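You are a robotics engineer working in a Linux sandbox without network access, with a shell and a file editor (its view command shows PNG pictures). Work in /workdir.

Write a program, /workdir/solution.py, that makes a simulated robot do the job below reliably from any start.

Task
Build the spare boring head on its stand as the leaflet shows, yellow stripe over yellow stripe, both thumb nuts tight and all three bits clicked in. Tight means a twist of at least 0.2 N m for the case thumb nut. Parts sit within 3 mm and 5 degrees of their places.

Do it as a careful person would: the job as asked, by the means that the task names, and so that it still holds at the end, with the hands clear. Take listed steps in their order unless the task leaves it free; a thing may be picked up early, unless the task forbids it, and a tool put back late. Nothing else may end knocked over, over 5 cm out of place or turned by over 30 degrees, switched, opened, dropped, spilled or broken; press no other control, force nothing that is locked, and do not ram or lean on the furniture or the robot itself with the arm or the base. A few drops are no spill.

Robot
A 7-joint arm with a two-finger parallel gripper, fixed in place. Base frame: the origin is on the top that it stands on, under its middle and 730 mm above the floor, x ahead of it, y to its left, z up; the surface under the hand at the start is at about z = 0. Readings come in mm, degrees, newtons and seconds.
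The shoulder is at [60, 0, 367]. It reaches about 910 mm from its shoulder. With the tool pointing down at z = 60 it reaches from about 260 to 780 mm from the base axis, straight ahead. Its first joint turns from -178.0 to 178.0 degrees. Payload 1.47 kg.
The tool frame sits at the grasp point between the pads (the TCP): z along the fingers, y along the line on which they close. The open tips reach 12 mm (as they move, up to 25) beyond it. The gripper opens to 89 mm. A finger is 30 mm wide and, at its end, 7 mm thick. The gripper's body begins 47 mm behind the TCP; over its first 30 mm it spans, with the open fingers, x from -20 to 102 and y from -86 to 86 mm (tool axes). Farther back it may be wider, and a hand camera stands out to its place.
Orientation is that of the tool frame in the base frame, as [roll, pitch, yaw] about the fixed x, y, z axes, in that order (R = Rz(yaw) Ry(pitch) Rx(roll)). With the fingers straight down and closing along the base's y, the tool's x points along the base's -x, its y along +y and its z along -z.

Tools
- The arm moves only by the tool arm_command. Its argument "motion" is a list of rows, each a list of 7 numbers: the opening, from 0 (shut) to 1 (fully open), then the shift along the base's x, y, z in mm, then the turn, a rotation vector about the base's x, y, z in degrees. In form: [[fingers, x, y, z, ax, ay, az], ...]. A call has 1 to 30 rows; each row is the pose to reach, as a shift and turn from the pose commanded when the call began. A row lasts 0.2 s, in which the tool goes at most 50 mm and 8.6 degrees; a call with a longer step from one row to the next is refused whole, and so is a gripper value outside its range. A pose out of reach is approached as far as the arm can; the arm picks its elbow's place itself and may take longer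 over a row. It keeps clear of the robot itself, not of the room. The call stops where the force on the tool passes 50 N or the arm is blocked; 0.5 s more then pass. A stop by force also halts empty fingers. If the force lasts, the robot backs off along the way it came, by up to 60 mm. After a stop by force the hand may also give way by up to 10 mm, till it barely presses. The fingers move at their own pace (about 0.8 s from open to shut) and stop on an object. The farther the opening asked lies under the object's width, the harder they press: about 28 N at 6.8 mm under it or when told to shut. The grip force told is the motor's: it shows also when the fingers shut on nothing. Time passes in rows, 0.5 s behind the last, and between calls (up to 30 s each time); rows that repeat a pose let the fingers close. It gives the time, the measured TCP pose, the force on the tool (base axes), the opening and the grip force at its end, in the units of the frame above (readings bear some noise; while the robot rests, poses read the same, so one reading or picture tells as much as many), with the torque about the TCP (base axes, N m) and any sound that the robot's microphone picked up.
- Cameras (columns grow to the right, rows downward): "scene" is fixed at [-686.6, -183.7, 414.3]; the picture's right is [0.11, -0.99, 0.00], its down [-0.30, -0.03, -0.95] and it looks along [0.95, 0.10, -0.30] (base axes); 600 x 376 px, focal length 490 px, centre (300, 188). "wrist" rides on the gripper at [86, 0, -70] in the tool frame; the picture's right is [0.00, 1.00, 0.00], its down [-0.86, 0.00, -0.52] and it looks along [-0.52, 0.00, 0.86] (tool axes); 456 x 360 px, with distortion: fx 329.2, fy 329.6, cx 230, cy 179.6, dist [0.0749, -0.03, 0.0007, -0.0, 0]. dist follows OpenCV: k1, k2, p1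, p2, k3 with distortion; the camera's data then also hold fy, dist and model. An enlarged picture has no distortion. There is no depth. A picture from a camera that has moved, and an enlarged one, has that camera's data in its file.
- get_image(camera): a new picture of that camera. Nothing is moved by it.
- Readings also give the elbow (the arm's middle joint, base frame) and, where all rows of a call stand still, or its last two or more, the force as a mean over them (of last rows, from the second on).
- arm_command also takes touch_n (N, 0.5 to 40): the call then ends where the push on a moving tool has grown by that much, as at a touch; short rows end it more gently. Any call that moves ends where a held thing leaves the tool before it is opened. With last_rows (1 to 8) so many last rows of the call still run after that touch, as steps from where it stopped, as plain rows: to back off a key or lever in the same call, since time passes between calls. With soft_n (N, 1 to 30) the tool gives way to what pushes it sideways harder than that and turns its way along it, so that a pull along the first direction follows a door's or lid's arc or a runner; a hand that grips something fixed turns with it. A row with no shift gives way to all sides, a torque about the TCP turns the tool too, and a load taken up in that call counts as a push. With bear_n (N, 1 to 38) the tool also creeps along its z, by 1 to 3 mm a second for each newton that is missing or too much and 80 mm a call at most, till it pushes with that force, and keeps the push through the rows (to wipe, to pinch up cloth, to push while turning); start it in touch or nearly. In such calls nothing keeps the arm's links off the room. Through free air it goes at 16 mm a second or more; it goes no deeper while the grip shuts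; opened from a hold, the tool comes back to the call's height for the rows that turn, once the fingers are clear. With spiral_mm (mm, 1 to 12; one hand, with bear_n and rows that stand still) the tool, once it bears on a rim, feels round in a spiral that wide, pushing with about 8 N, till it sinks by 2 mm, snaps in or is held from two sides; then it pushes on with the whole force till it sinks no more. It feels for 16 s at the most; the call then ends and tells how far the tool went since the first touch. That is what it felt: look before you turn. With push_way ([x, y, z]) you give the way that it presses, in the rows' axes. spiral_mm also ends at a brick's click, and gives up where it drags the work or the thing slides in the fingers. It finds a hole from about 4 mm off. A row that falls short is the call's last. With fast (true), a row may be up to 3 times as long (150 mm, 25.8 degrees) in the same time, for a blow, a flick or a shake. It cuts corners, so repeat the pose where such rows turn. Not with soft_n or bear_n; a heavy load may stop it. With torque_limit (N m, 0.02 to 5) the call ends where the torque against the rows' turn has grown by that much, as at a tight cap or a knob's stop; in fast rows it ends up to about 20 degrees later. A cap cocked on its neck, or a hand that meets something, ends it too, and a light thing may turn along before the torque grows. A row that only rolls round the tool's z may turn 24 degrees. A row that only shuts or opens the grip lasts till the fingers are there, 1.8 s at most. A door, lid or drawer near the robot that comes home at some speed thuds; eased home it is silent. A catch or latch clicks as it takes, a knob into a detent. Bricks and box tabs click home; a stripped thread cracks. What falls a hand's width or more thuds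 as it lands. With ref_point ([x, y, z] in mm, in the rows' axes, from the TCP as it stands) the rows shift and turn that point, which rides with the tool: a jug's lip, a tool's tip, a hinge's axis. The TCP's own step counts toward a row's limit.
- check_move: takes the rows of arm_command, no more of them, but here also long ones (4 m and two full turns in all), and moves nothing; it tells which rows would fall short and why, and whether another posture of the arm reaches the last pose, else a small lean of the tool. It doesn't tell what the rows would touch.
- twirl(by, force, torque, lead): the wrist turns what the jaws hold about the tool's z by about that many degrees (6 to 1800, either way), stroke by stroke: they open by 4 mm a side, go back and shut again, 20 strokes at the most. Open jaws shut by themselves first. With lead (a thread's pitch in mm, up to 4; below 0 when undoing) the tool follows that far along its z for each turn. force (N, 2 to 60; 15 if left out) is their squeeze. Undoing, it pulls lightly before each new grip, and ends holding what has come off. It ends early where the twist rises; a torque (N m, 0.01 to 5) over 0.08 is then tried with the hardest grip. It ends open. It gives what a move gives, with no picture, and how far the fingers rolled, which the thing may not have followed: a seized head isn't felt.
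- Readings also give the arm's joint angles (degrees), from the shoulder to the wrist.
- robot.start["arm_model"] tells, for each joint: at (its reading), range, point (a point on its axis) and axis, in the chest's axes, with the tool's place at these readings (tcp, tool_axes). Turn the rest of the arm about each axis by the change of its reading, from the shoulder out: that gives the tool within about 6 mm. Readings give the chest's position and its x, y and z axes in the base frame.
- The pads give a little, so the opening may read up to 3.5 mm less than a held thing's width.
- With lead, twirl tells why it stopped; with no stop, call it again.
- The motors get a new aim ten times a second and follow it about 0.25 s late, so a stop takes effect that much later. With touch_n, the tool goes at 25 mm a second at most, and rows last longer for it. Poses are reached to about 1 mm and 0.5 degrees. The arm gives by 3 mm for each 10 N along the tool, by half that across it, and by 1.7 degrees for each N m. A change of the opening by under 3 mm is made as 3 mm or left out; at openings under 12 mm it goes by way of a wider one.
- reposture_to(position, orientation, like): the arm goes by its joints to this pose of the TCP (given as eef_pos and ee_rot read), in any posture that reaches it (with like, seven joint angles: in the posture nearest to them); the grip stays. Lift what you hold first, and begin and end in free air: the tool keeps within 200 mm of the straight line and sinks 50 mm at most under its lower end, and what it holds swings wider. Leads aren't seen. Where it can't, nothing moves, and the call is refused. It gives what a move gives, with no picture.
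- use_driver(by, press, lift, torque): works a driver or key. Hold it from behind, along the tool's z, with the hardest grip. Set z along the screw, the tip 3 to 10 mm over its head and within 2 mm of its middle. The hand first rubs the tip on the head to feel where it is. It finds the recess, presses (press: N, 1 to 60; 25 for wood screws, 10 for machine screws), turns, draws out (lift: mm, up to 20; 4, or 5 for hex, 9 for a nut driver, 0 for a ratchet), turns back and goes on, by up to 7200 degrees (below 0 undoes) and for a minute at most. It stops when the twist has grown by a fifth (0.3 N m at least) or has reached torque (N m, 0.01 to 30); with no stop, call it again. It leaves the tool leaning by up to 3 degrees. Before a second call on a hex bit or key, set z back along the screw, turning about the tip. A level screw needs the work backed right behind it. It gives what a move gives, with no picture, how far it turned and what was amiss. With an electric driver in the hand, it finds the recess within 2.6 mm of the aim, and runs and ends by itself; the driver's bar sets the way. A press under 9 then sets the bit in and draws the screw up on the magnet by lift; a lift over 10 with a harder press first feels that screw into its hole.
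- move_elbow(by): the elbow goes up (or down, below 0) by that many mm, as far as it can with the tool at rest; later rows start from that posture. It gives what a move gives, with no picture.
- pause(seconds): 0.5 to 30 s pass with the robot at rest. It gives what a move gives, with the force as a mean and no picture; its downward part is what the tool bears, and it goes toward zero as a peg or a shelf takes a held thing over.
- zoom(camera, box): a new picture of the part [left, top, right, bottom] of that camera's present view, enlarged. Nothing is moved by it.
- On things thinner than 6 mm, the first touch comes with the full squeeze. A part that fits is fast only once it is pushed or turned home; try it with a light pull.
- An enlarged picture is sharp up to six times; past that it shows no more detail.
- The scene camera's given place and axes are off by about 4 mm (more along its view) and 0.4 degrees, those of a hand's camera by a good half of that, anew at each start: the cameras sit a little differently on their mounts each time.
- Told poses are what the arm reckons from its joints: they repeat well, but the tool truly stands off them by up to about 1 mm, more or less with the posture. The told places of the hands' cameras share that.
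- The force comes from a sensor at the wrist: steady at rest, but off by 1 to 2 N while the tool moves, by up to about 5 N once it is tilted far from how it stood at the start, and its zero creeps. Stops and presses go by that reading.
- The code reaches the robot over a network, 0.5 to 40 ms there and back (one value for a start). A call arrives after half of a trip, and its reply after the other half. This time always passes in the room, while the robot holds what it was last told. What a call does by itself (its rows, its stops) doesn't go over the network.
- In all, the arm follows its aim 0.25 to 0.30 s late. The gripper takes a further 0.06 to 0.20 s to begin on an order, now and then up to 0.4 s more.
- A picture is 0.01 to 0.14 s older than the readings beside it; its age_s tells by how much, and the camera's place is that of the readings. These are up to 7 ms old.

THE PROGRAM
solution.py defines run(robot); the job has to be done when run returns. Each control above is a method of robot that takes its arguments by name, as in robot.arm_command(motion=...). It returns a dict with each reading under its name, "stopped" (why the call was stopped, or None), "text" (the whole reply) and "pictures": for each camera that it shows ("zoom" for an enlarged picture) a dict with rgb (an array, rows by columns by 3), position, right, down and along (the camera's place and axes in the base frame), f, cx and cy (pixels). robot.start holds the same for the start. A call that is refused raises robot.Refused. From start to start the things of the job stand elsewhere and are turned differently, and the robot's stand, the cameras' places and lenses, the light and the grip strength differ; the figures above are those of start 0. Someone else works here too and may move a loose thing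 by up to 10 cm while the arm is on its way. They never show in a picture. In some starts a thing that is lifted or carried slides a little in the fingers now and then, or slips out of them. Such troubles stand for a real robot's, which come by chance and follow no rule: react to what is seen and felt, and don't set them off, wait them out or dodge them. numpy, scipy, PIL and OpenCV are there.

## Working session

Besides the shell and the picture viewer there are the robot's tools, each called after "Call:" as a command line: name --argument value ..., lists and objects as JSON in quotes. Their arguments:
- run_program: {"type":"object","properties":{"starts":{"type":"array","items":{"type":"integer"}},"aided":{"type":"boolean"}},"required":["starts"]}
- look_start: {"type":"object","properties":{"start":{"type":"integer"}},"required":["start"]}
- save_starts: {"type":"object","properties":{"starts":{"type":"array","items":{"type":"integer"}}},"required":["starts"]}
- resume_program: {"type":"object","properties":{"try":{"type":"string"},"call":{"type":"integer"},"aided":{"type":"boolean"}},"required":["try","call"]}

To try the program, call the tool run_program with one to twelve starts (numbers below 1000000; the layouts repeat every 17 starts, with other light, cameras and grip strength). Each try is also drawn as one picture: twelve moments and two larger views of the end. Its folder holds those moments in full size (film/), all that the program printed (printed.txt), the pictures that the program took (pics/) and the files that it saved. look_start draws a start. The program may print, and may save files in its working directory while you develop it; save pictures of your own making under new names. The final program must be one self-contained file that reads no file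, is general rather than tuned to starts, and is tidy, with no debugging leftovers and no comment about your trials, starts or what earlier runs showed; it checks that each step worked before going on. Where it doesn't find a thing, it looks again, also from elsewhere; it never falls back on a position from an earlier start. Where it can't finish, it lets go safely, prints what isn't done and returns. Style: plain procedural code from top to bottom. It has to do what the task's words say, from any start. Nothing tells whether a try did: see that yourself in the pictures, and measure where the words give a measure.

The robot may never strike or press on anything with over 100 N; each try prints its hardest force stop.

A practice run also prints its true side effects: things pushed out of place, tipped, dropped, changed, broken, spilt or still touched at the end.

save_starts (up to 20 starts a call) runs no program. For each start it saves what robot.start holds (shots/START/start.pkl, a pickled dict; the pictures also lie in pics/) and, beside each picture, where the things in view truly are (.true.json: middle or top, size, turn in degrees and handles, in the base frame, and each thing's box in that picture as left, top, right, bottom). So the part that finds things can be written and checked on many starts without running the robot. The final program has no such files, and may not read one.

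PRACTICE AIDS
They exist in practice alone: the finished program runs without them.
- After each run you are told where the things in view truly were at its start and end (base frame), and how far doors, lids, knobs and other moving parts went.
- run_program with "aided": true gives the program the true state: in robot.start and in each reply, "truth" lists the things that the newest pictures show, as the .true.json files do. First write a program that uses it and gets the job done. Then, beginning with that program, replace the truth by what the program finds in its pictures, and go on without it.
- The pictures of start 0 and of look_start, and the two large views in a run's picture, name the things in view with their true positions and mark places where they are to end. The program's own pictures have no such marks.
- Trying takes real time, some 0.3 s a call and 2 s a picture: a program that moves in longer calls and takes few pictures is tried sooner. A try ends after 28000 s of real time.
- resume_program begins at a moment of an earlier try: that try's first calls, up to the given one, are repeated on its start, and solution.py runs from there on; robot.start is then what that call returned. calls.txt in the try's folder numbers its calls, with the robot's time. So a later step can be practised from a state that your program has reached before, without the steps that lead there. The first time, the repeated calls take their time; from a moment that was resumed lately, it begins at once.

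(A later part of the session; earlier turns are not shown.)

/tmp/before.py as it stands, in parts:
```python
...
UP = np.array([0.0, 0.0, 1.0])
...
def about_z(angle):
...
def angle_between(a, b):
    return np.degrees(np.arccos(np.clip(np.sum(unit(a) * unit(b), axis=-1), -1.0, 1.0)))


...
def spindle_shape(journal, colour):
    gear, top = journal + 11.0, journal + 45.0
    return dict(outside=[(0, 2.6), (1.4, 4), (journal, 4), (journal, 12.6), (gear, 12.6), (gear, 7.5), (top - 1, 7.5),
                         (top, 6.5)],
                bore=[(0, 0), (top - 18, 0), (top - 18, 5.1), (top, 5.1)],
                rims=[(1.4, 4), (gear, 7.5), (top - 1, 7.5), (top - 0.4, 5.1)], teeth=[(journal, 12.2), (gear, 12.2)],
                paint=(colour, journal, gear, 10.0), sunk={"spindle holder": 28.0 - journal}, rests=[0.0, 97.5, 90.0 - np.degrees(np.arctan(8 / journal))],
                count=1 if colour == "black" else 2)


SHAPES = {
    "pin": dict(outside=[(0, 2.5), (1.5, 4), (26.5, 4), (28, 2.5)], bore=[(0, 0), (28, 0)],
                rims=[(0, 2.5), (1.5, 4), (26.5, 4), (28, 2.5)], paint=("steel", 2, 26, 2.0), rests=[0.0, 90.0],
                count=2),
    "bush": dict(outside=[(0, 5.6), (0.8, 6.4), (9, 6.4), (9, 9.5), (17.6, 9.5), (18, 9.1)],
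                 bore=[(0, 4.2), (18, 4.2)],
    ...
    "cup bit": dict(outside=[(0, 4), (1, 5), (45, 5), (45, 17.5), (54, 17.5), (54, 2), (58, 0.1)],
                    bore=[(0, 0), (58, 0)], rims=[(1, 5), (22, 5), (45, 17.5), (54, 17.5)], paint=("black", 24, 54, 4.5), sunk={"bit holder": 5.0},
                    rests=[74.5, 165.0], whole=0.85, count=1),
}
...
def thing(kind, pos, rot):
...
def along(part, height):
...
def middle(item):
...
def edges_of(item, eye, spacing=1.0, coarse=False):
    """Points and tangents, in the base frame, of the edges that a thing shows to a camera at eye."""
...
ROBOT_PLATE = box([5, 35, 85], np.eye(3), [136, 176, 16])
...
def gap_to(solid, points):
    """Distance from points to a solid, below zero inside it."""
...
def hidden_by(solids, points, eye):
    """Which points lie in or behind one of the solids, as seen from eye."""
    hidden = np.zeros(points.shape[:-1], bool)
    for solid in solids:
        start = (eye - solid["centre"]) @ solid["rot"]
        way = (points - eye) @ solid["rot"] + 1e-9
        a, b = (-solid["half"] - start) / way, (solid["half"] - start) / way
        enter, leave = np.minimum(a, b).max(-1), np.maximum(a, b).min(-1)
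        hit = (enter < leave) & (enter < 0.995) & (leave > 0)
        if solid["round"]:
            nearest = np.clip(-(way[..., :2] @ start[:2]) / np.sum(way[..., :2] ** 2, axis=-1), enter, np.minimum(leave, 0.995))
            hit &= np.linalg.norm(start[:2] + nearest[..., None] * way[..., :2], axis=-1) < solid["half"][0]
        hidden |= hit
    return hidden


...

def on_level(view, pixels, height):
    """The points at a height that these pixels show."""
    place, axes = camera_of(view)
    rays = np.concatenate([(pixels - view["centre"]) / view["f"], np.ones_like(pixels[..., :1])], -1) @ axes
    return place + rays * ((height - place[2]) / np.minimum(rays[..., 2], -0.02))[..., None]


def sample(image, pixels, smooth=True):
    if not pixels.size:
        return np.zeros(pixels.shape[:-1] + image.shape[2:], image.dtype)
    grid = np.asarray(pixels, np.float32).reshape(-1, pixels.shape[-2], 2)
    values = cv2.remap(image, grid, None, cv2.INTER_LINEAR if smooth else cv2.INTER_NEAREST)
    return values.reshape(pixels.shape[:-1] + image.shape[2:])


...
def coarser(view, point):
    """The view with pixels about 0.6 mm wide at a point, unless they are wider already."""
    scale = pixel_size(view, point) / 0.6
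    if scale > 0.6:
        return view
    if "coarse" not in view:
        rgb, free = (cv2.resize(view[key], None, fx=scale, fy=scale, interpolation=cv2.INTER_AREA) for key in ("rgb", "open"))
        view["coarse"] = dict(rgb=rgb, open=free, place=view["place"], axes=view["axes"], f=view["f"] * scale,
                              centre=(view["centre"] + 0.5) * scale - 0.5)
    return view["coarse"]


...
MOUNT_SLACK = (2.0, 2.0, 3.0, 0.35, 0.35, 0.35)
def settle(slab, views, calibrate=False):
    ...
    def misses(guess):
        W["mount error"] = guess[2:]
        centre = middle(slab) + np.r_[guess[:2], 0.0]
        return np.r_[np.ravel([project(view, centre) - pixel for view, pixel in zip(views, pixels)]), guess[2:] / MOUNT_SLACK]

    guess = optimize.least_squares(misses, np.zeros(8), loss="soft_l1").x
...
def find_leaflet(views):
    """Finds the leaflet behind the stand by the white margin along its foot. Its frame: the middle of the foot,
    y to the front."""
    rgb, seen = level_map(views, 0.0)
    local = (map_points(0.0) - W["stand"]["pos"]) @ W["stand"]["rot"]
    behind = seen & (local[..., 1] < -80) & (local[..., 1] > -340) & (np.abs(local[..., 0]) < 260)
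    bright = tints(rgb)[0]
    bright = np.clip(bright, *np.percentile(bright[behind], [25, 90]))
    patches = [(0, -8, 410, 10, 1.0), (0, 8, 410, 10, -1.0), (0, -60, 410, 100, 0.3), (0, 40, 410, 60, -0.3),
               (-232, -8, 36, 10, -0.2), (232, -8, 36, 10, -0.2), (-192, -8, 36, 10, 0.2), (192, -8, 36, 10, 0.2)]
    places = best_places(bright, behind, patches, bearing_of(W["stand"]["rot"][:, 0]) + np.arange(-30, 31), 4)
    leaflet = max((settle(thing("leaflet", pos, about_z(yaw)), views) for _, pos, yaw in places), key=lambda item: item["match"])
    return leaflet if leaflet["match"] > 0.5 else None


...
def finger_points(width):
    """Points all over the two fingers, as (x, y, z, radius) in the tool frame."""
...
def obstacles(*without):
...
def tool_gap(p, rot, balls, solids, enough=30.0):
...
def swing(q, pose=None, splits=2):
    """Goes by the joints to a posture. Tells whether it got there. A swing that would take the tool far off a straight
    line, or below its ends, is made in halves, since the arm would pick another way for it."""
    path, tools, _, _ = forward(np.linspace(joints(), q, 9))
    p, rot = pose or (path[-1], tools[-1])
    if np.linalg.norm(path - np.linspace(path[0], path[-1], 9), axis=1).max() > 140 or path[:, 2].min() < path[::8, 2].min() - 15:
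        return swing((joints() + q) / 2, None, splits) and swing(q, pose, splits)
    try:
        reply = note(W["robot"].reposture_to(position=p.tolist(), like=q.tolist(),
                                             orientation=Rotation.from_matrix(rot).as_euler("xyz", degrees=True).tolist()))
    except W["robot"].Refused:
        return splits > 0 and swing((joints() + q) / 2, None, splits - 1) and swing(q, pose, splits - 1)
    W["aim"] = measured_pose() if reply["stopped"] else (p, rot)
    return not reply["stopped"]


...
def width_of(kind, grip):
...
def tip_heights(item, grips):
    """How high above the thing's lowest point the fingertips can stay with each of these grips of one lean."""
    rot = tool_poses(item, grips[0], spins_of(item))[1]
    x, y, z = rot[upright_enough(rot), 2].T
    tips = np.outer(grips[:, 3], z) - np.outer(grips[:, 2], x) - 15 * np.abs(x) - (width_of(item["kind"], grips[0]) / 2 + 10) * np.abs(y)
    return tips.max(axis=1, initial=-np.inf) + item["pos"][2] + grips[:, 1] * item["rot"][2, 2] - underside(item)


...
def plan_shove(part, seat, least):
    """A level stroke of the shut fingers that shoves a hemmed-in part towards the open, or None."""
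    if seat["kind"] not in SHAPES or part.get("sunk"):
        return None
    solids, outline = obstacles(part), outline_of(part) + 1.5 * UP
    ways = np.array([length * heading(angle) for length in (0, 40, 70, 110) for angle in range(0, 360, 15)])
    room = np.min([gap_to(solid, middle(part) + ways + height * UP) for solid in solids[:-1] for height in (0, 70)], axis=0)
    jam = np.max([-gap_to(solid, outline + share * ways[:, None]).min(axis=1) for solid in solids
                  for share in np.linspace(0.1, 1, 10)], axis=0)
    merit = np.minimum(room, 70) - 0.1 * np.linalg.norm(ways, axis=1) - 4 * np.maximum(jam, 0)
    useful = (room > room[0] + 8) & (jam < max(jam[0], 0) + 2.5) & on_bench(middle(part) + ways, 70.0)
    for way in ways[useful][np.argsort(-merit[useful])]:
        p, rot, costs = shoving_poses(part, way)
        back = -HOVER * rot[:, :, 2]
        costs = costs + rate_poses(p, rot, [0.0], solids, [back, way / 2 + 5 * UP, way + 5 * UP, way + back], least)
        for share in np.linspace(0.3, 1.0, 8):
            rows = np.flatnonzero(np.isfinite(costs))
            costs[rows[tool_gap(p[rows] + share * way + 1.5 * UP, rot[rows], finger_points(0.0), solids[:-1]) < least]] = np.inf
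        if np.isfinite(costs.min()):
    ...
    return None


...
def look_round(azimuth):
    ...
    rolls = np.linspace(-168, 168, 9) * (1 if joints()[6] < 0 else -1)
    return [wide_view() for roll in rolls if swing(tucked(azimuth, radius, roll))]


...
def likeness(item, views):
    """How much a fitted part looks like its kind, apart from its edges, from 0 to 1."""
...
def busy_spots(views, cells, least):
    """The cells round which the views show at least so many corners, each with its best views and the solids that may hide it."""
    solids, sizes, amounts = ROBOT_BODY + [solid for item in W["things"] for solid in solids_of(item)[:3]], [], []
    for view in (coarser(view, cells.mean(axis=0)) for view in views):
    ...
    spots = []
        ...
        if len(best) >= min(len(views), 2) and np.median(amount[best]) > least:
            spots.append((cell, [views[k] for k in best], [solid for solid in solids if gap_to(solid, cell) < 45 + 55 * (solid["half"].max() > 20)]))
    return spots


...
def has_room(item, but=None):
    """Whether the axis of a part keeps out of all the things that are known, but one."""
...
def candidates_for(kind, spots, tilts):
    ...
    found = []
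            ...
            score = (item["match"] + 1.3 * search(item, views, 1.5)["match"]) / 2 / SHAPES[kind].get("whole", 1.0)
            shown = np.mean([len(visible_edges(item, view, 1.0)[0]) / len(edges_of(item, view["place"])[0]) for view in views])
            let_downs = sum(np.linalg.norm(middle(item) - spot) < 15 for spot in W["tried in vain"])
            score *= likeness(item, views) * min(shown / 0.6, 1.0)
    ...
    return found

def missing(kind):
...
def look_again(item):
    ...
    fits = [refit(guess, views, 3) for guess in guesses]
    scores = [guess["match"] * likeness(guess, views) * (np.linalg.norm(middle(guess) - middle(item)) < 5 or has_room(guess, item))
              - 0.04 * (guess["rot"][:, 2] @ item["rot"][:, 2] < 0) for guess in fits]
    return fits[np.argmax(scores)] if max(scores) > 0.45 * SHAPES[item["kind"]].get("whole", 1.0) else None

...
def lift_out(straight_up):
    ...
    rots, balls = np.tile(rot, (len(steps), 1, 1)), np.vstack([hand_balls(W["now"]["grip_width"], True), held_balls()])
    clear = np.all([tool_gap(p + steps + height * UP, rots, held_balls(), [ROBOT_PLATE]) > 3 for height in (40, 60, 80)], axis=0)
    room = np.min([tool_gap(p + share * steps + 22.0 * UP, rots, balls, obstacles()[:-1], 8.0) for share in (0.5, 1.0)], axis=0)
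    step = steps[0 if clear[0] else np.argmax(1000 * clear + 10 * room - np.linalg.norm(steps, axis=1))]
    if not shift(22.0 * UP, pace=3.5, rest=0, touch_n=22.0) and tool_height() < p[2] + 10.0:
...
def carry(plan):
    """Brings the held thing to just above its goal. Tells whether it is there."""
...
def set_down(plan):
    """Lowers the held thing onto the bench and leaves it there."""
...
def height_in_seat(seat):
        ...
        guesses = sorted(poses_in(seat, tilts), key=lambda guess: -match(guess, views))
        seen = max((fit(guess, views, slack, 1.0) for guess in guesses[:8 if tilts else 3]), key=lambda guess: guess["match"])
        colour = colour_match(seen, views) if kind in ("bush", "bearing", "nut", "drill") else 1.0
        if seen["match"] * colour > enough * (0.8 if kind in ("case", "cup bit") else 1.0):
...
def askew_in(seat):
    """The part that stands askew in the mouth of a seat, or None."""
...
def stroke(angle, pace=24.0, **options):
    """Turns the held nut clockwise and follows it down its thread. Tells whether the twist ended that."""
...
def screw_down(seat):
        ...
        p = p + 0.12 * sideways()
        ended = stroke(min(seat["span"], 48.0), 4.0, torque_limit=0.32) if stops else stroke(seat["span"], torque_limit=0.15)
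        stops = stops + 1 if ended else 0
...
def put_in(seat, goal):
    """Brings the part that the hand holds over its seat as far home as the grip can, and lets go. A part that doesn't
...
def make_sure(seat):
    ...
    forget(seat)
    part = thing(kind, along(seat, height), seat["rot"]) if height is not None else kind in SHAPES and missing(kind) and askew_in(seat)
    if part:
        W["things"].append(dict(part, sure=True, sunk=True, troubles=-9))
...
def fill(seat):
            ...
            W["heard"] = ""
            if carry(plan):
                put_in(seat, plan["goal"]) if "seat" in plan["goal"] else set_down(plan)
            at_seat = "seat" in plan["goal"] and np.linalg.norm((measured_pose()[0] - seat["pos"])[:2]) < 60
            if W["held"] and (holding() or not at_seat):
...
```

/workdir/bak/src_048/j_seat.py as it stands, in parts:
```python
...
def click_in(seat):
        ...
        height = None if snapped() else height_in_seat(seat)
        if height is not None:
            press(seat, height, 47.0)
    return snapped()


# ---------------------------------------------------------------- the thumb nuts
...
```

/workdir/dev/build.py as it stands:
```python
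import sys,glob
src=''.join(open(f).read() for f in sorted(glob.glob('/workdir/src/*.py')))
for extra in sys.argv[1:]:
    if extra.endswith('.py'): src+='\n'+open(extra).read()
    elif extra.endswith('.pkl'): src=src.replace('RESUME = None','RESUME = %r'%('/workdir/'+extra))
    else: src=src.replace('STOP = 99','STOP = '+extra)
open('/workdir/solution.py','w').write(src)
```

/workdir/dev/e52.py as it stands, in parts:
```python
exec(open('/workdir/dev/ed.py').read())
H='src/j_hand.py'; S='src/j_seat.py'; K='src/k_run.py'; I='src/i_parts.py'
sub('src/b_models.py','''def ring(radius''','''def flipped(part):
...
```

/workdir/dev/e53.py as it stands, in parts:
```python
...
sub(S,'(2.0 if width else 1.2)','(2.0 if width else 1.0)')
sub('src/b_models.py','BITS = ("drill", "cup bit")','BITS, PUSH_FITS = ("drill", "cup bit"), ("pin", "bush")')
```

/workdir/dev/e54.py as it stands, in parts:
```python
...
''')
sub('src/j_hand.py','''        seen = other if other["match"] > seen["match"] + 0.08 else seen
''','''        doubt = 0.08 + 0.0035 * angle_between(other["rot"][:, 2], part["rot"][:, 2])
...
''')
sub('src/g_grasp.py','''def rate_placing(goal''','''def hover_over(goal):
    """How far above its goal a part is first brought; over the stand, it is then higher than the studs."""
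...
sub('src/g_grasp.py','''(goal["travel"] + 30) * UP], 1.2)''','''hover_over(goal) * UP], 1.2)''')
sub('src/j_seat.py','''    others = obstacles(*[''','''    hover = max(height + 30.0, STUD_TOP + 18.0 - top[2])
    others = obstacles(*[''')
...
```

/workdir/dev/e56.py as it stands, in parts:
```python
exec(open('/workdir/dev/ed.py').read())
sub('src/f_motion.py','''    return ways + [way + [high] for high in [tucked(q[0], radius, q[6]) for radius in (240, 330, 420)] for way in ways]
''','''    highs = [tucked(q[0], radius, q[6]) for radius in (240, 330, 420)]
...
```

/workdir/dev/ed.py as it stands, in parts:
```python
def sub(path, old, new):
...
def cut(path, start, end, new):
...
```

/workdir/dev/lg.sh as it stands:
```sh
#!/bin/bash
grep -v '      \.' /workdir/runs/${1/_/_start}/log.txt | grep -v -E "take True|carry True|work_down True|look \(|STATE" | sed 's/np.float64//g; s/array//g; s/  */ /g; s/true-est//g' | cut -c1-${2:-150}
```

```bash
cd /workdir && for s in 312 306 315 311 307 317; do echo "== $s"; dev/lg.sh 052_$s 130 | grep -v -E "^(\S+ )?(seated|drive_home|make_sure True)" | wc -l; tail -2 runs/052_start$s/calls.txt | cut -c1-150; done; dev/lg.sh 052_307 130 | head -120
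```

```text
== 312
117
1117 1605.2 s arm_command
1118 1606.8 s reposture_to
== 306
125
1114 1672.8 s arm_command
1115 1674.4 s reposture_to
== 315
116
1113 1634.0 s arm_command
1114 1636.1 s reposture_to
== 311
108
1107 1637.4 s reposture_to
1108 1639.1 s reposture_to
== 307
94
1160 1580.8 s arm_command
1161 1582.5 s reposture_to
== 317
90
1065 1447.7 s arm_command
1066 1449.7 s reposture_to
[85 50s] calibrate True
[174 152s] inspect True
[180 166s] inspect True
[180 166s] BENCH [ 1.6 -1. -1.7 -0. 0.1 0.2] stand [400.7 -57.5 0. ] 0.16 0.76 None 16 [('bea', (0.59)), ('dri', (0.57)), ('pin', 
[180 166s] plan ('pin', ([796.7, 49.2, 13.9]), 0, ([15., 14., 1., -4.]), True, (11.3))
[192 209s] hold True 0.65 1 fit-nom [ 0. -0. -0.2] 0.0 NOM  [-1. -0.5 0.3] tilt 1 vs 0.2 NOW  [-1. -0.5 0.3] tilt 1 vs 0.2
[217 239s] height 3.2 0.88 SEAT  [-0.7 -0.6 4. ] tilt 0 vs 0.0
[238 267s] press -0.25863986500212377
[238 267s] FILLED pin
[238 267s] plan ('pin', ([577.4, 65.4, 13.9]), 0, ([ 0., 23., -4., 6.]), True, (5.5))
[251 286s] hold True 0.75 1 fit-nom [-0. 0.1 -0.2] 0.2 NOM  [-0.1 0. 0.1] tilt 1 vs 0.1 NOW  [-0.1 0. 0.1] tilt 1 vs 0.1
[269 308s] height 0.8 0.79 SEAT  [-0.7 -0.4 1. ] tilt 0 vs 0.0
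[282 327s] press -0.3586398650021181
[282 327s] FILLED pin
[282 327s] plan ('bush', ([ 640. , -104.3, 8.8]), 0, ([ 0. , 15.5, 0. , 4.5]), True, (4.4))
[295 346s] hold True 0.74 1 fit-nom [ 0.1 0.1 -0.3] 0.2 NOM  [0. 0.4 0.2] tilt 0 vs 0.1 NOW  [0. 0.4 0.2] tilt 0 vs 0.1
[302 356s] height -0.2 0.88 SEAT  [-0.7 -0.5 -0. ] tilt 0 vs 0.0
[316 377s] press 0.041360134997844966
[316 377s] FILLED bush
[316 377s] plan ('bush', ([ 615. , -203.3, 8.9]), 0, ([ 0. , 15.5, -4. , 4.5]), True, (5.7))
[329 396s] hold True 0.76 1 fit-nom [-0.1 0. 0.1] 0.6 NOM  [-0.8 0.4 0.3] tilt 0 vs 0.1 NOW  [-0.8 0.4 0.3] tilt 0 vs 0.1
[352 423s] height 3.7 0.74 SEAT  [-0.7 -0.6 4. ] tilt 0 vs 0.0
[369 448s] press 0.2413601349978478
[369 448s] FILLED bush
[369 448s] plan ('bush', ([788.9, -85.9, 8.9]), 0, ([10. , 13.3, 0. , 7.2]), False, (8.2))
[382 471s] hold True 0.81 1 fit-nom [-0. -0. -0.8] 0.1 NOM  [-0.4 -0. -0.2] tilt 0 vs 0.1 NOW  [-0.4 -0. -0.2] tilt 0 vs 0.1
[388 479s] plan ('bush', ([458.8, 186. , 9. ]), 0, ([ 0. , 15.5, 0. , 4.5]), True, (5.5))
[400 496s] hold True 0.69 1 fit-nom [0. 0. 1.] 0.4 NOM  [-1.4 0.2 0.3] tilt 0 vs 0.1 NOW  [-1.4 0.2 0.3] tilt 0 vs 0.1
[423 524s] height 0.2 0.91 SEAT  [-0.7 -0.4 -0. ] tilt 0 vs 0.0
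[437 546s] press 0.041360134997844966
[437 546s] FILLED bush
[437 546s] plan ('drive spindle', ([ 662.6, -206.4, 33.9]), 0, ([ 0., 57., 0., 10.]), True, (3.0))
[450 564s] hold True 0.7 1 fit-nom [0.1 0.1 0.7] 0.1 NOM  [-0.9 0.6 0.3] tilt 0 vs 0.2 NOW  [-0.9 0.6 0.3] tilt 0 vs 0.2
[456 575s] height -0.5 0.57 SEAT  [-0.7 -0.5 -1. ] tilt 0 vs 0.0
[456 575s] FILLED drive spindle
[456 575s] plan ('side spindle', ([833.5, 56.4, 29.4]), 0, ([-20. , 41.5, -6. , 3.5]), True, (8.9))
[468 610s] hold True 0.6 5 fit-nom [-0. 0. -0.3] 0.1 NOM  [0.4 0.1 0.7] tilt 0 vs 0.1 NOW  [0.4 0.1 0.7] tilt 0 vs 0.1
[475 621s] height -1.2 0.74 SEAT  [-0.7 -0.6 -0.5] tilt 0 vs 0.0
[475 621s] FILLED side spindle
[475 621s] plan ('side spindle', ([ 722.1, -142.9, 29.4]), 0, ([ 0., 48., 0., 10.]), True, (3.8))
[487 639s] hold True 0.67 1 fit-nom [-0.1 0. 0.2] 0.2 NOM  [-0.8 0.1 0.5] tilt 0 vs 0.1 NOW  [-0.8 0.1 0.5] tilt 0 vs 0.1
[493 648s] height -0.6 0.81 SEAT  [-0.7 -0.4 -0.5] tilt 0 vs 0.0
[493 648s] FILLED side spindle
[493 648s] plan ('bearing', ([ 55. , -200.3, 6. ]), 0, ([-10. , 6. , 1. , 2.8]), False, (8.6))
[507 673s] hold True 0.86 1 fit-nom [ 0.1 0.2 -0.6] 0.4 NOM  [ 0.5 0.6 -0. ] tilt 0 vs 0.1 NOW  [ 0.5 0.6 -0. ] tilt 0 vs 0.1
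[513 682s] plan ('bearing', ([ 484.1, -183.8, 6. ]), 0, ([0. , 8. , 0. , 4.5]), True, (5.4))
[526 700s] hold True 0.9 1 fit-nom [ 0. 0. -0.4] 0.4 NOM  [-0.2 0.1 -0.3] tilt 0 vs 0.2 NOW  [-0.2 0.1 -0.3] tilt 0 vs 0.2
[570 757s] wobbled to 77.9
[577 764s] height 3.6 0.74 SEAT  [-0.7 0.5 2. ] tilt 0 vs 0.0
[594 787s] press -1.2869075326117638
[594 787s] FILLED bearing
[594 787s] plan ('bearing', ([ 381. , -176.5, 6. ]), 0, ([0. , 8. , 0. , 4.5]), True, (5.0))
[607 804s] hold True 0.84 1 fit-nom [ 0. 0.2 -0.1] 0.3 NOM  [ 0.1 0.3 -0.2] tilt 0 vs 0.1 NOW  [ 0.1 0.3 -0.2] tilt 0 vs 0.1
[622 828s] wobbled to 98.5
[628 834s] height 22.8 0.81 SEAT  [-0.7 -0.6 23. ] tilt 1 vs 0.0
[654 866s] press -1.2869075326117638
[654 866s] FILLED bearing
[654 866s] plan ('bearing', ([458.8, 186. , 6. ]), 0, ([0. , 8. , 0. , 4.5]), True, (4.9))
[667 884s] hold True 0.88 1 fit-nom [ 0. 0.1 -0. ] 0.5 NOM  [-0.4 -0.1 0.1] tilt 0 vs 0.2 NOW  [-0.4 -0.1 0.1] tilt 0 vs 0.2
[685 911s] wobbled to 98.0
[691 917s] height 23.4 0.91 SEAT  [-0.7 -0.4 23. ] tilt 0 vs 0.0
[717 950s] press -1.1869075326117695
[717 950s] FILLED bearing
[717 950s] plan ('case', ([195. , 121.7, 40. ]), 0, ([ 0., 32., 0., 12.]), True, (6.0))
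[730 971s] carry False
[736 985s] put_aside [459.3 186.2 12. ]
[752 997s] look_for True
[752 997s] plan ('case', ([459.6, 185.5, 40. ]), 0, ([ 0., 32., 0., 12.]), True, (3.1))
[767 1020s] hold True 0.81 1 fit-nom [-0.5 0.2 -0.6] 0.1 NOM  [-0.5 -0.3 -0.3] tilt 0 vs 0.1 yaw -0.20 NOW  [-0.5 -0.3 -0.3] tilt 
[777 1038s] height -0.4 0.7 SEAT  [-0.7 -0.5 0. ] tilt 0 vs 0.0 yaw -0.16
[777 1038s] FILLED case
[777 1038s] plan ('nut', ([ 432.4, -170.3, 8.8]), 0, ([ 0., 12., 0., 6.]), True, (3.2))
[790 1057s] hold True 0.74 1 fit-nom [ 0.1 -0.1 0.3] 0.4 NOM  [ 0.1 -0.4 0.9] tilt 1 vs 0.0 NOW  [ 0.1 -0.4 0.9] tilt 1 vs 0.0
[869 1180s] screw_down True
[870 1180s] height 0.4 0.81 SEAT  [-0.7 -0.7 0. ] tilt 0 vs 0.0
[870 1180s] FILLED nut
[870 1180s] plan ('nut', ([ 546.2, -213.2, 9. ]), 0, ([ 0., 12., 0., 6.]), True, (3.3))
[882 1197s] hold True 0.76 1 fit-nom [ 0.1 -0.1 -0.3] 0.2 NOM  [-0.1 0.5 -0.1] tilt 0 vs 0.1 NOW  [-0.1 0.5 -0.1] tilt 0 vs 0.1
[966 1325s] screw_down True
[967 1325s] height -0.0 0.73 SEAT  [-0.7 -0.3 0. ] tilt 0 vs 0.0
[967 1325s] FILLED nut
[967 1325s] plan ('drill', ([ 233.8, -181. , 34. ]), 0, ([ 0., 30., 0., 5.]), True, (4.3))
[978 1343s] hold True 0.63 5 fit-nom [-9. 1.2 2.6] 18.9 NOM  [-0.9 0.4 -0.5] tilt 1 vs 0.1 NOW  [-0.9 0.4 -0.5] tilt 1 vs 0.1
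[988 1358s] click_in 0.0
[988 1358s] FILLED drill
[988 1358s] plan ('drill', ([ 286.5, -197.6, 34. ]), 0, ([ 0., 30., 0., 5.]), True, (3.2))
[1001 1374s] hold True 0.61 5 fit-nom [-2.3 0.3 2.1] 4.5 NOM  [0.1 0.3 0. ] tilt 1 vs 0.1 NOW  [0.1 0.3 0. ] tilt 1 vs 0.1
[1013 1391s] click_in 0.0
[1013 1391s] FILLED drill
[1013 1391s] plan ('cup bit', ([208. , 10.3, 12.7]), 75, ([-55. , 49.5, 0. , 8.8]), True, (15.8))
[1028 1423s] hold True 0.52 5 fit-nom [-6.3 0. 0.2] 7.8 NOM  [ 1.1 0.8 -1.5] tilt 5 vs 0.2 NOW  [ 3.5 0.8 -1.4] tilt 5 vs 7.8
[1160 1581s] click_in 0.0
[1160 1581s] FILLED cup bit
[1161 1582s] END
```

```bash
cd /workdir && cp -r src bak/src_052 && cat > dev/e57.py <<'E'
import sys; sys.path.insert(0,'/workdir/dev')
from ed import *
def S(f,a,b): sub('/workdir/src/'+f,a,b)
S('b_models.py','''sunk={"spindle holder": 28.0 - journal}, rests=[0.0, 97.5, 90.0 - np.degrees(np.arctan(8 / journal))],
                count=''','''sunk={"spindle holder": 28.0 - journal},
                rests=[0.0, 97.5, 90.0 - np.degrees(np.arctan(8 / journal))], count=''')
S('b_models.py','''(54, 17.5)], paint=("black", 24, 54, 4.5), sunk={"bit holder": 5.0},
                    rests=''','''(54, 17.5)],
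                    paint=("black", 24, 54, 4.5), sunk={"bit holder": 5.0}, rests=''')
S('b_models.py','''axis=-1), enter, np.minimum(leave, 0.995))''','''axis=-1),
                              enter, np.minimum(leave, 0.995))''')
S('d_vision.py','''interpolation=cv2.INTER_AREA) for key in ("rgb", "open"))''','''interpolation=cv2.INTER_AREA)
                     for key in ("rgb", "open"))''')
S('e_room.py','''for view, pixel in zip(views, pixels)]), guess[2:] / MOUNT_SLACK]''','''for view, pixel in zip(views, pixels)]),
                     guess[2:] / MOUNT_SLACK]''')
S('e_room.py','''for _, pos, yaw in places), key=lambda''','''for _, pos, yaw in places),
                  key=lambda''')
S('f_motion.py','''    if np.linalg.norm(path - np.linspace(path[0], path[-1], 9), axis=1).max() > 140 or path[:, 2].min() < path[::8, 2].min() - 15:''',
'''    if (np.linalg.norm(path - np.linspace(path[0], path[-1], 9), axis=1).max() > 140
            or path[:, 2].min() < path[::8, 2].min() - 15):''')
S('g_grasp.py','''    tips = np.outer(grips[:, 3], z) - np.outer(grips[:, 2], x) - 15 * np.abs(x) - (width_of(item["kind"], grips[0]) / 2 + 10) * np.abs(y)''',
'''    tips = (np.outer(grips[:, 3], z) - np.outer(grips[:, 2], x) - 15 * np.abs(x)
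            - (width_of(item["kind"], grips[0]) / 2 + 10) * np.abs(y))''')
S('g_grasp.py','''            costs[rows[tool_gap(p[rows] + share * way + 1.5 * UP, rot[rows], finger_points(0.0), solids[:-1]) < least]] = np.inf''',
'''            gaps = tool_gap(p[rows] + share * way + 1.5 * UP, rot[rows], finger_points(0.0), solids[:-1])
            costs[rows[gaps < least]] = np.inf''')
S('i_parts.py','''each with its best views and the solids that may hide it."""''','''each with its best views and the solids
    that may hide it."""''')
S('i_parts.py','''            spots.append((cell, [views[k] for k in best], [solid for solid in solids if gap_to(solid, cell) < 45 + 55 * (solid["half"].max() > 20)]))''',
'''            near = [solid for solid in solids if gap_to(solid, cell) < 45 + 55 * (solid["half"].max() > 20)]
            spots.append((cell, [views[k] for k in best], near))''')
S('i_parts.py','''/ len(edges_of(item, view["place"])[0]) for view in views])''','''/ len(edges_of(item, view["place"])[0])
                             for view in views])''')
S('j_hand.py','''likeness(guess, views) * (np.linalg.norm(middle(guess) - middle(item)) < 5 or has_room(guess, item))
''','''likeness(guess, views)
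              * (np.linalg.norm(middle(guess) - middle(item)) < 5 or has_room(guess, item))
''')
S('j_hand.py','''[ROBOT_PLATE]) > 3 for height in (40, 60, 80)], axis=0)''','''[ROBOT_PLATE]) > 3
                    for height in (40, 60, 80)], axis=0)''')
S('j_hand.py','''obstacles()[:-1], 8.0) for share in (0.5, 1.0)], axis=0)''','''obstacles()[:-1], 8.0)
                   for share in (0.5, 1.0)], axis=0)''')
S('j_seat.py','''guesses[:8 if tilts else 3]), key=lambda''','''guesses[:8 if tilts else 3]),
                   key=lambda''')
S('j_seat.py','''        ended = stroke(min(seat["span"], 48.0), 4.0, torque_limit=0.32) if stops else stroke(seat["span"], torque_limit=0.15)''',
'''        if stops:
            ended = stroke(min(seat["span"], 48.0), 4.0, torque_limit=0.32)
        else:
            ended = stroke(seat["span"], torque_limit=0.15)''')
S('k_run.py','''    part = thing(kind, along(seat, height), seat["rot"]) if height is not None else kind in SHAPES and missing(kind) and askew_in(seat)
''','''    if height is not None:
        part = thing(kind, along(seat, height), seat["rot"])
    else:
        part = kind in SHAPES and missing(kind) and askew_in(seat)
''')
S('k_run.py','for roll in rolls \n','for roll in rolls\n')
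S('k_run.py','''            if carry(plan):
                put_in(seat, plan["goal"]) if "seat" in plan["goal"] else set_down(plan)
''','''            arrived = carry(plan)
            if arrived and "seat" in plan["goal"]:
                put_in(seat, plan["goal"])
            elif arrived:
                set_down(plan)
''')
cut('/workdir/src/d_vision.py','def on_level(','def sample(','')
E
python3 dev/e57.py; cat dev/ed.py; python3 dev/build.py; diff <(python3 -c "import ast;print(ast.unparse(ast.parse(open('/tmp/before.py').read())))") <(python3 -c "import ast;print(ast.unparse(ast.parse(open('/workdir/solution.py').read())))") | cut -c1-200; grep -n -E "print|open\(|pickle|truth|RESUME|STOP" solution.py
```

```text
def sub(path, old, new):
    path='/workdir/'+path; s=open(path).read(); assert s.count(old)==1, (path, old[:60], s.count(old)); open(path,'w').write(s.replace(old,new))
def cut(path, start, end, new):
    path='/workdir/'+path; s=open(path).read(); i=s.index(start); j=s.index(end,i+1) if end else len(s); open(path,'w').write(s[:i]+new+s[j:])
1401:    """From 0 to 1, how well the views show what tells a pin from print and from the edges of other things: it is
2258:        print("Not done: the stand and its leaflet were not found, so nothing was built.")
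2265:    print("Not done: " + ", ".join(seat["kind"] for seat in seats) if seats else "The boring head is built.")Traceback (most recent call last):
  File "/workdir/dev/e57.py", line 4, in <module>
    S('b_models.py','''sunk={"spindle holder": 28.0 - journal}, rests=[0.0, 97.5, 90.0 - np.degrees(np.arctan(8 / journal))],
    ~^^^^^^^^^^^^^^^^^^^^^^^^^^^^^^^^^^^^^^^^^^^^^^^^^^^^^^^^^^^^^^^^^^^^^^^^^^^^^^^^^^^^^^^^^^^^^^^^^^^^^^^^^^^^^^^^^^^^^^^^
                    count=''','''sunk={"spindle holder": 28.0 - journal},
                    ^^^^^^^^^^^^^^^^^^^^^^^^^^^^^^^^^^^^^^^^^^^^^^^^^^^^^
                    rests=[0.0, 97.5, 90.0 - np.degrees(np.arctan(8 / journal))], count=''')
                    ^^^^^^^^^^^^^^^^^^^^^^^^^^^^^^^^^^^^^^^^^^^^^^^^^^^^^^^^^^^^^^^^^^^^^^^^
  File "/workdir/dev/e57.py", line 3, in S
    def S(f,a,b): sub('/workdir/src/'+f,a,b)
                  ~~~^^^^^^^^^^^^^^^^^^^^^^^
  File "/workdir/dev/ed.py", line 2, in sub
    path='/workdir/'+path; s=open(path).read(); assert s.count(old)==1, (path, old[:60], s.count(old)); open(path,'w').write(s.replace(old,new))
                             ~~~~^^^^^^
FileNotFoundError: [Errno 2] No such file or directory: '/workdir//workdir/src/b_models.py'
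```

```bash
cd /workdir && sed -i "s#'/workdir/src/#'src/#g" dev/e57.py && python3 dev/e57.py; python3 dev/build.py; diff <(python3 -c "import ast;print(ast.unparse(ast.parse(open('/tmp/before.py').read())))") <(python3 -c "import ast;print(ast.unparse(ast.parse(open('/workdir/solution.py').read())))") | cut -c1-200
```

```text
Traceback (most recent call last):
  File "/workdir/dev/e57.py", line 16, in <module>
    S('e_room.py','''for _, pos, yaw in places), key=lambda''','''for _, pos, yaw in places),
    ~^^^^^^^^^^^^^^^^^^^^^^^^^^^^^^^^^^^^^^^^^^^^^^^^^^^^^^^^^^^^^^^^^^^^^^^^^^^^^^^^^^^^^^^^
                      key=lambda''')
                      ^^^^^^^^^^^^^^
  File "/workdir/dev/e57.py", line 3, in S
    def S(f,a,b): sub('src/'+f,a,b)
                  ~~~^^^^^^^^^^^^^^
  File "/workdir/dev/ed.py", line 2, in sub
    path='/workdir/'+path; s=open(path).read(); assert s.count(old)==1, (path, old[:60], s.count(old)); open(path,'w').write(s.replace(old,new))
                                                       ^^^^^^^^^^^^^^^
AssertionError: ('/workdir/src/e_room.py', 'for _, pos, yaw in places), key=lambda', 2)
```

```bash
cd /workdir && cp bak/src_052/*.py src/ && python3 - <<'E'
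s=open('dev/e57.py').read()
s=s.replace("""'''for _, pos, yaw in places), key=lambda''','''for _, pos, yaw in places),
                  key=lambda''')""","""'''"leaflet", pos, about_z(yaw)), views) for _, pos, yaw in places), key=lambda''','''"leaflet", pos, about_z(yaw)), views) for _, pos, yaw in places),
                  key=lambda''')""")
open('dev/e57.py','w').write(s)
E
python3 dev/e57.py; python3 dev/build.py; diff <(python3 -c "import ast;print(ast.unparse(ast.parse(open('/tmp/before.py').read())))") <(python3 -c "import ast;print(ast.unparse(ast.parse(open('/workdir/solution.py').read())))") | cut -c1-200
```

```text
277,282d276
< def on_level(view, pixels, height):
<     """The points at a height that these pixels show."""
<     place, axes = camera_of(view)
<     rays = np.concatenate([(pixels - view['centre']) / view['f'], np.ones_like(pixels[..., :1])], -1) @ axes
<     return place + rays * ((height - place[2]) / np.minimum(rays[..., 2], -0.02))[..., None]
< 
1057c1051,1052
<             costs[rows[tool_gap(p[rows] + share * way + 1.5 * UP, rot[rows], finger_points(0.0), solids[:-1]) < least]] = np.inf
---
>             gaps = tool_gap(p[rows] + share * way + 1.5 * UP, rot[rows], finger_points(0.0), solids[:-1])
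>             costs[rows[gaps < least]] = np.inf
1180c1175,1176
<     """The cells round which the views show at least so many corners, each with its best views and the solids that may hide it."""
---
>     """The cells round which the views show at least so many corners, each with its best views and the solids
>     that may hide it."""
1192c1188,1189
<             spots.append((cell, [views[k] for k in best], [solid for solid in solids if gap_to(solid, cell) < 45 + 55 * (solid['half'].max() > 20)]))
---
>             near = [solid for solid in solids if gap_to(solid, cell) < 45 + 55 * (solid['half'].max() > 20)]
>             spots.append((cell, [views[k] for k in best], near))
1756c1753,1756
<         ended = stroke(min(seat['span'], 48.0), 4.0, torque_limit=0.32) if stops else stroke(seat['span'], torque_limit=0.15)
---
>         if stops:
>             ended = stroke(min(seat['span'], 48.0), 4.0, torque_limit=0.32)
>         else:
>             ended = stroke(seat['span'], torque_limit=0.15)
1865c1865,1868
<     part = thing(kind, along(seat, height), seat['rot']) if height is not None else kind in SHAPES and missing(kind) and askew_in(seat)
---
>     if height is not None:
>         part = thing(kind, along(seat, height), seat['rot'])
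>     else:
>         part = kind in SHAPES and missing(kind) and askew_in(seat)
1889,1890c1892,1896
<             if carry(plan):
<                 put_in(seat, plan['goal']) if 'seat' in plan['goal'] else set_down(plan)
---
>             arrived = carry(plan)
>             if arrived and 'seat' in plan['goal']:
>                 put_in(seat, plan['goal'])
>             elif arrived:
>                 set_down(plan)
```

```bash
cd /workdir && python3 dev/build.py && python3 -c "import ast;ast.parse(open('solution.py').read());print('ok')" && wc -l solution.py && grep -n -E "print\(|open\(|pickle|truth|RESUME|STOP" solution.py; ls runs | tail -5; cp -r src bak/src_053; cp solution.py bak/clean_053.py
```

```text
ok
2281 solution.py
2274:        print("Not done: the stand and its leaflet were not found, so nothing was built.")
2281:    print("Not done: " + ", ".join(seat["kind"] for seat in seats) if seats else "The boring head is built.")
052_start307
052_start311
052_start312
052_start315
052_start317
```

```bash
cd /workdir && sed -n 228,266p src/g_grasp.py
```

```text
    """Poses in which the shut fingers stand low down and just behind a part, to shove it along a way, with their costs."""
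    outline, ahead, across = outline_of(part), unit(way), np.cross(UP, unit(way))
    poses = []
    for yaw, tilt in itertools.product(range(0, 360, 45), (0, 25, -25, 45, -45)):
        rot = pointing_down(bearing_of(way) + yaw, tilt)
        fingers = finger_points(0.0)[:, :3] @ rot.T
        height = underside(part) + 2.0 - fingers[:, 2].min()
        front = (fingers[fingers[:, 2] + height < outline[:, 2].max() + 3.0] @ ahead).max()
        face = fingers[fingers[:, 2] < fingers[:, 2].min() + 4.0] @ across
        p = ((outline @ ahead).min() - front - 3.0) * ahead + (middle(part) @ across - face.mean()) * across + height * UP
        poses += [(p + aside * across, rot, abs(tilt) / 15 + abs(aside) / 3 + yaw % 90 / 6)
                  for aside in range(-12, 13, 3) if abs(aside) < np.ptp(face) / 2 - 2]
    return [np.array(rows) for rows in zip(*poses)]


def plan_shove(part, seat, least):
    """A level stroke of the shut fingers that shoves a hemmed-in part towards the open, or None."""
    if seat["kind"] not in SHAPES or part.get("sunk"):
        return None
    solids, outline = obstacles(part), outline_of(part) + 1.5 * UP
    ways = np.array([length * heading(angle) for length in (0, 40, 70, 110) for angle in range(0, 360, 15)])
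    room = np.min([gap_to(solid, middle(part) + ways + height * UP) for solid in solids[:-1] for height in (0, 70)], axis=0)
    jam = np.max([-gap_to(solid, outline + share * ways[:, None]).min(axis=1) for solid in solids
                  for share in np.linspace(0.1, 1, 10)], axis=0)
    merit = np.minimum(room, 70) - 0.1 * np.linalg.norm(ways, axis=1) - 4 * np.maximum(jam, 0)
    useful = (room > room[0] + 8) & (jam < max(jam[0], 0) + 2.5) & on_bench(middle(part) + ways, 70.0)
    for way in ways[useful][np.argsort(-merit[useful])]:
        p, rot, costs = shoving_poses(part, way)
        back = -HOVER * rot[:, :, 2]
        costs = costs + rate_poses(p, rot, [0.0], solids, [back, way / 2 + 5 * UP, way + 5 * UP, way + back], least)
        for share in np.linspace(0.3, 1.0, 8):
            rows = np.flatnonzero(np.isfinite(costs))
            gaps = tool_gap(p[rows] + share * way + 1.5 * UP, rot[rows], finger_points(0.0), solids[:-1])
            costs[rows[gaps < least]] = np.inf
        if np.isfinite(costs.min()):
            return dict(item=part, pose=(p[costs.argmin()], rot[costs.argmin()]), way=way)
    return None
```

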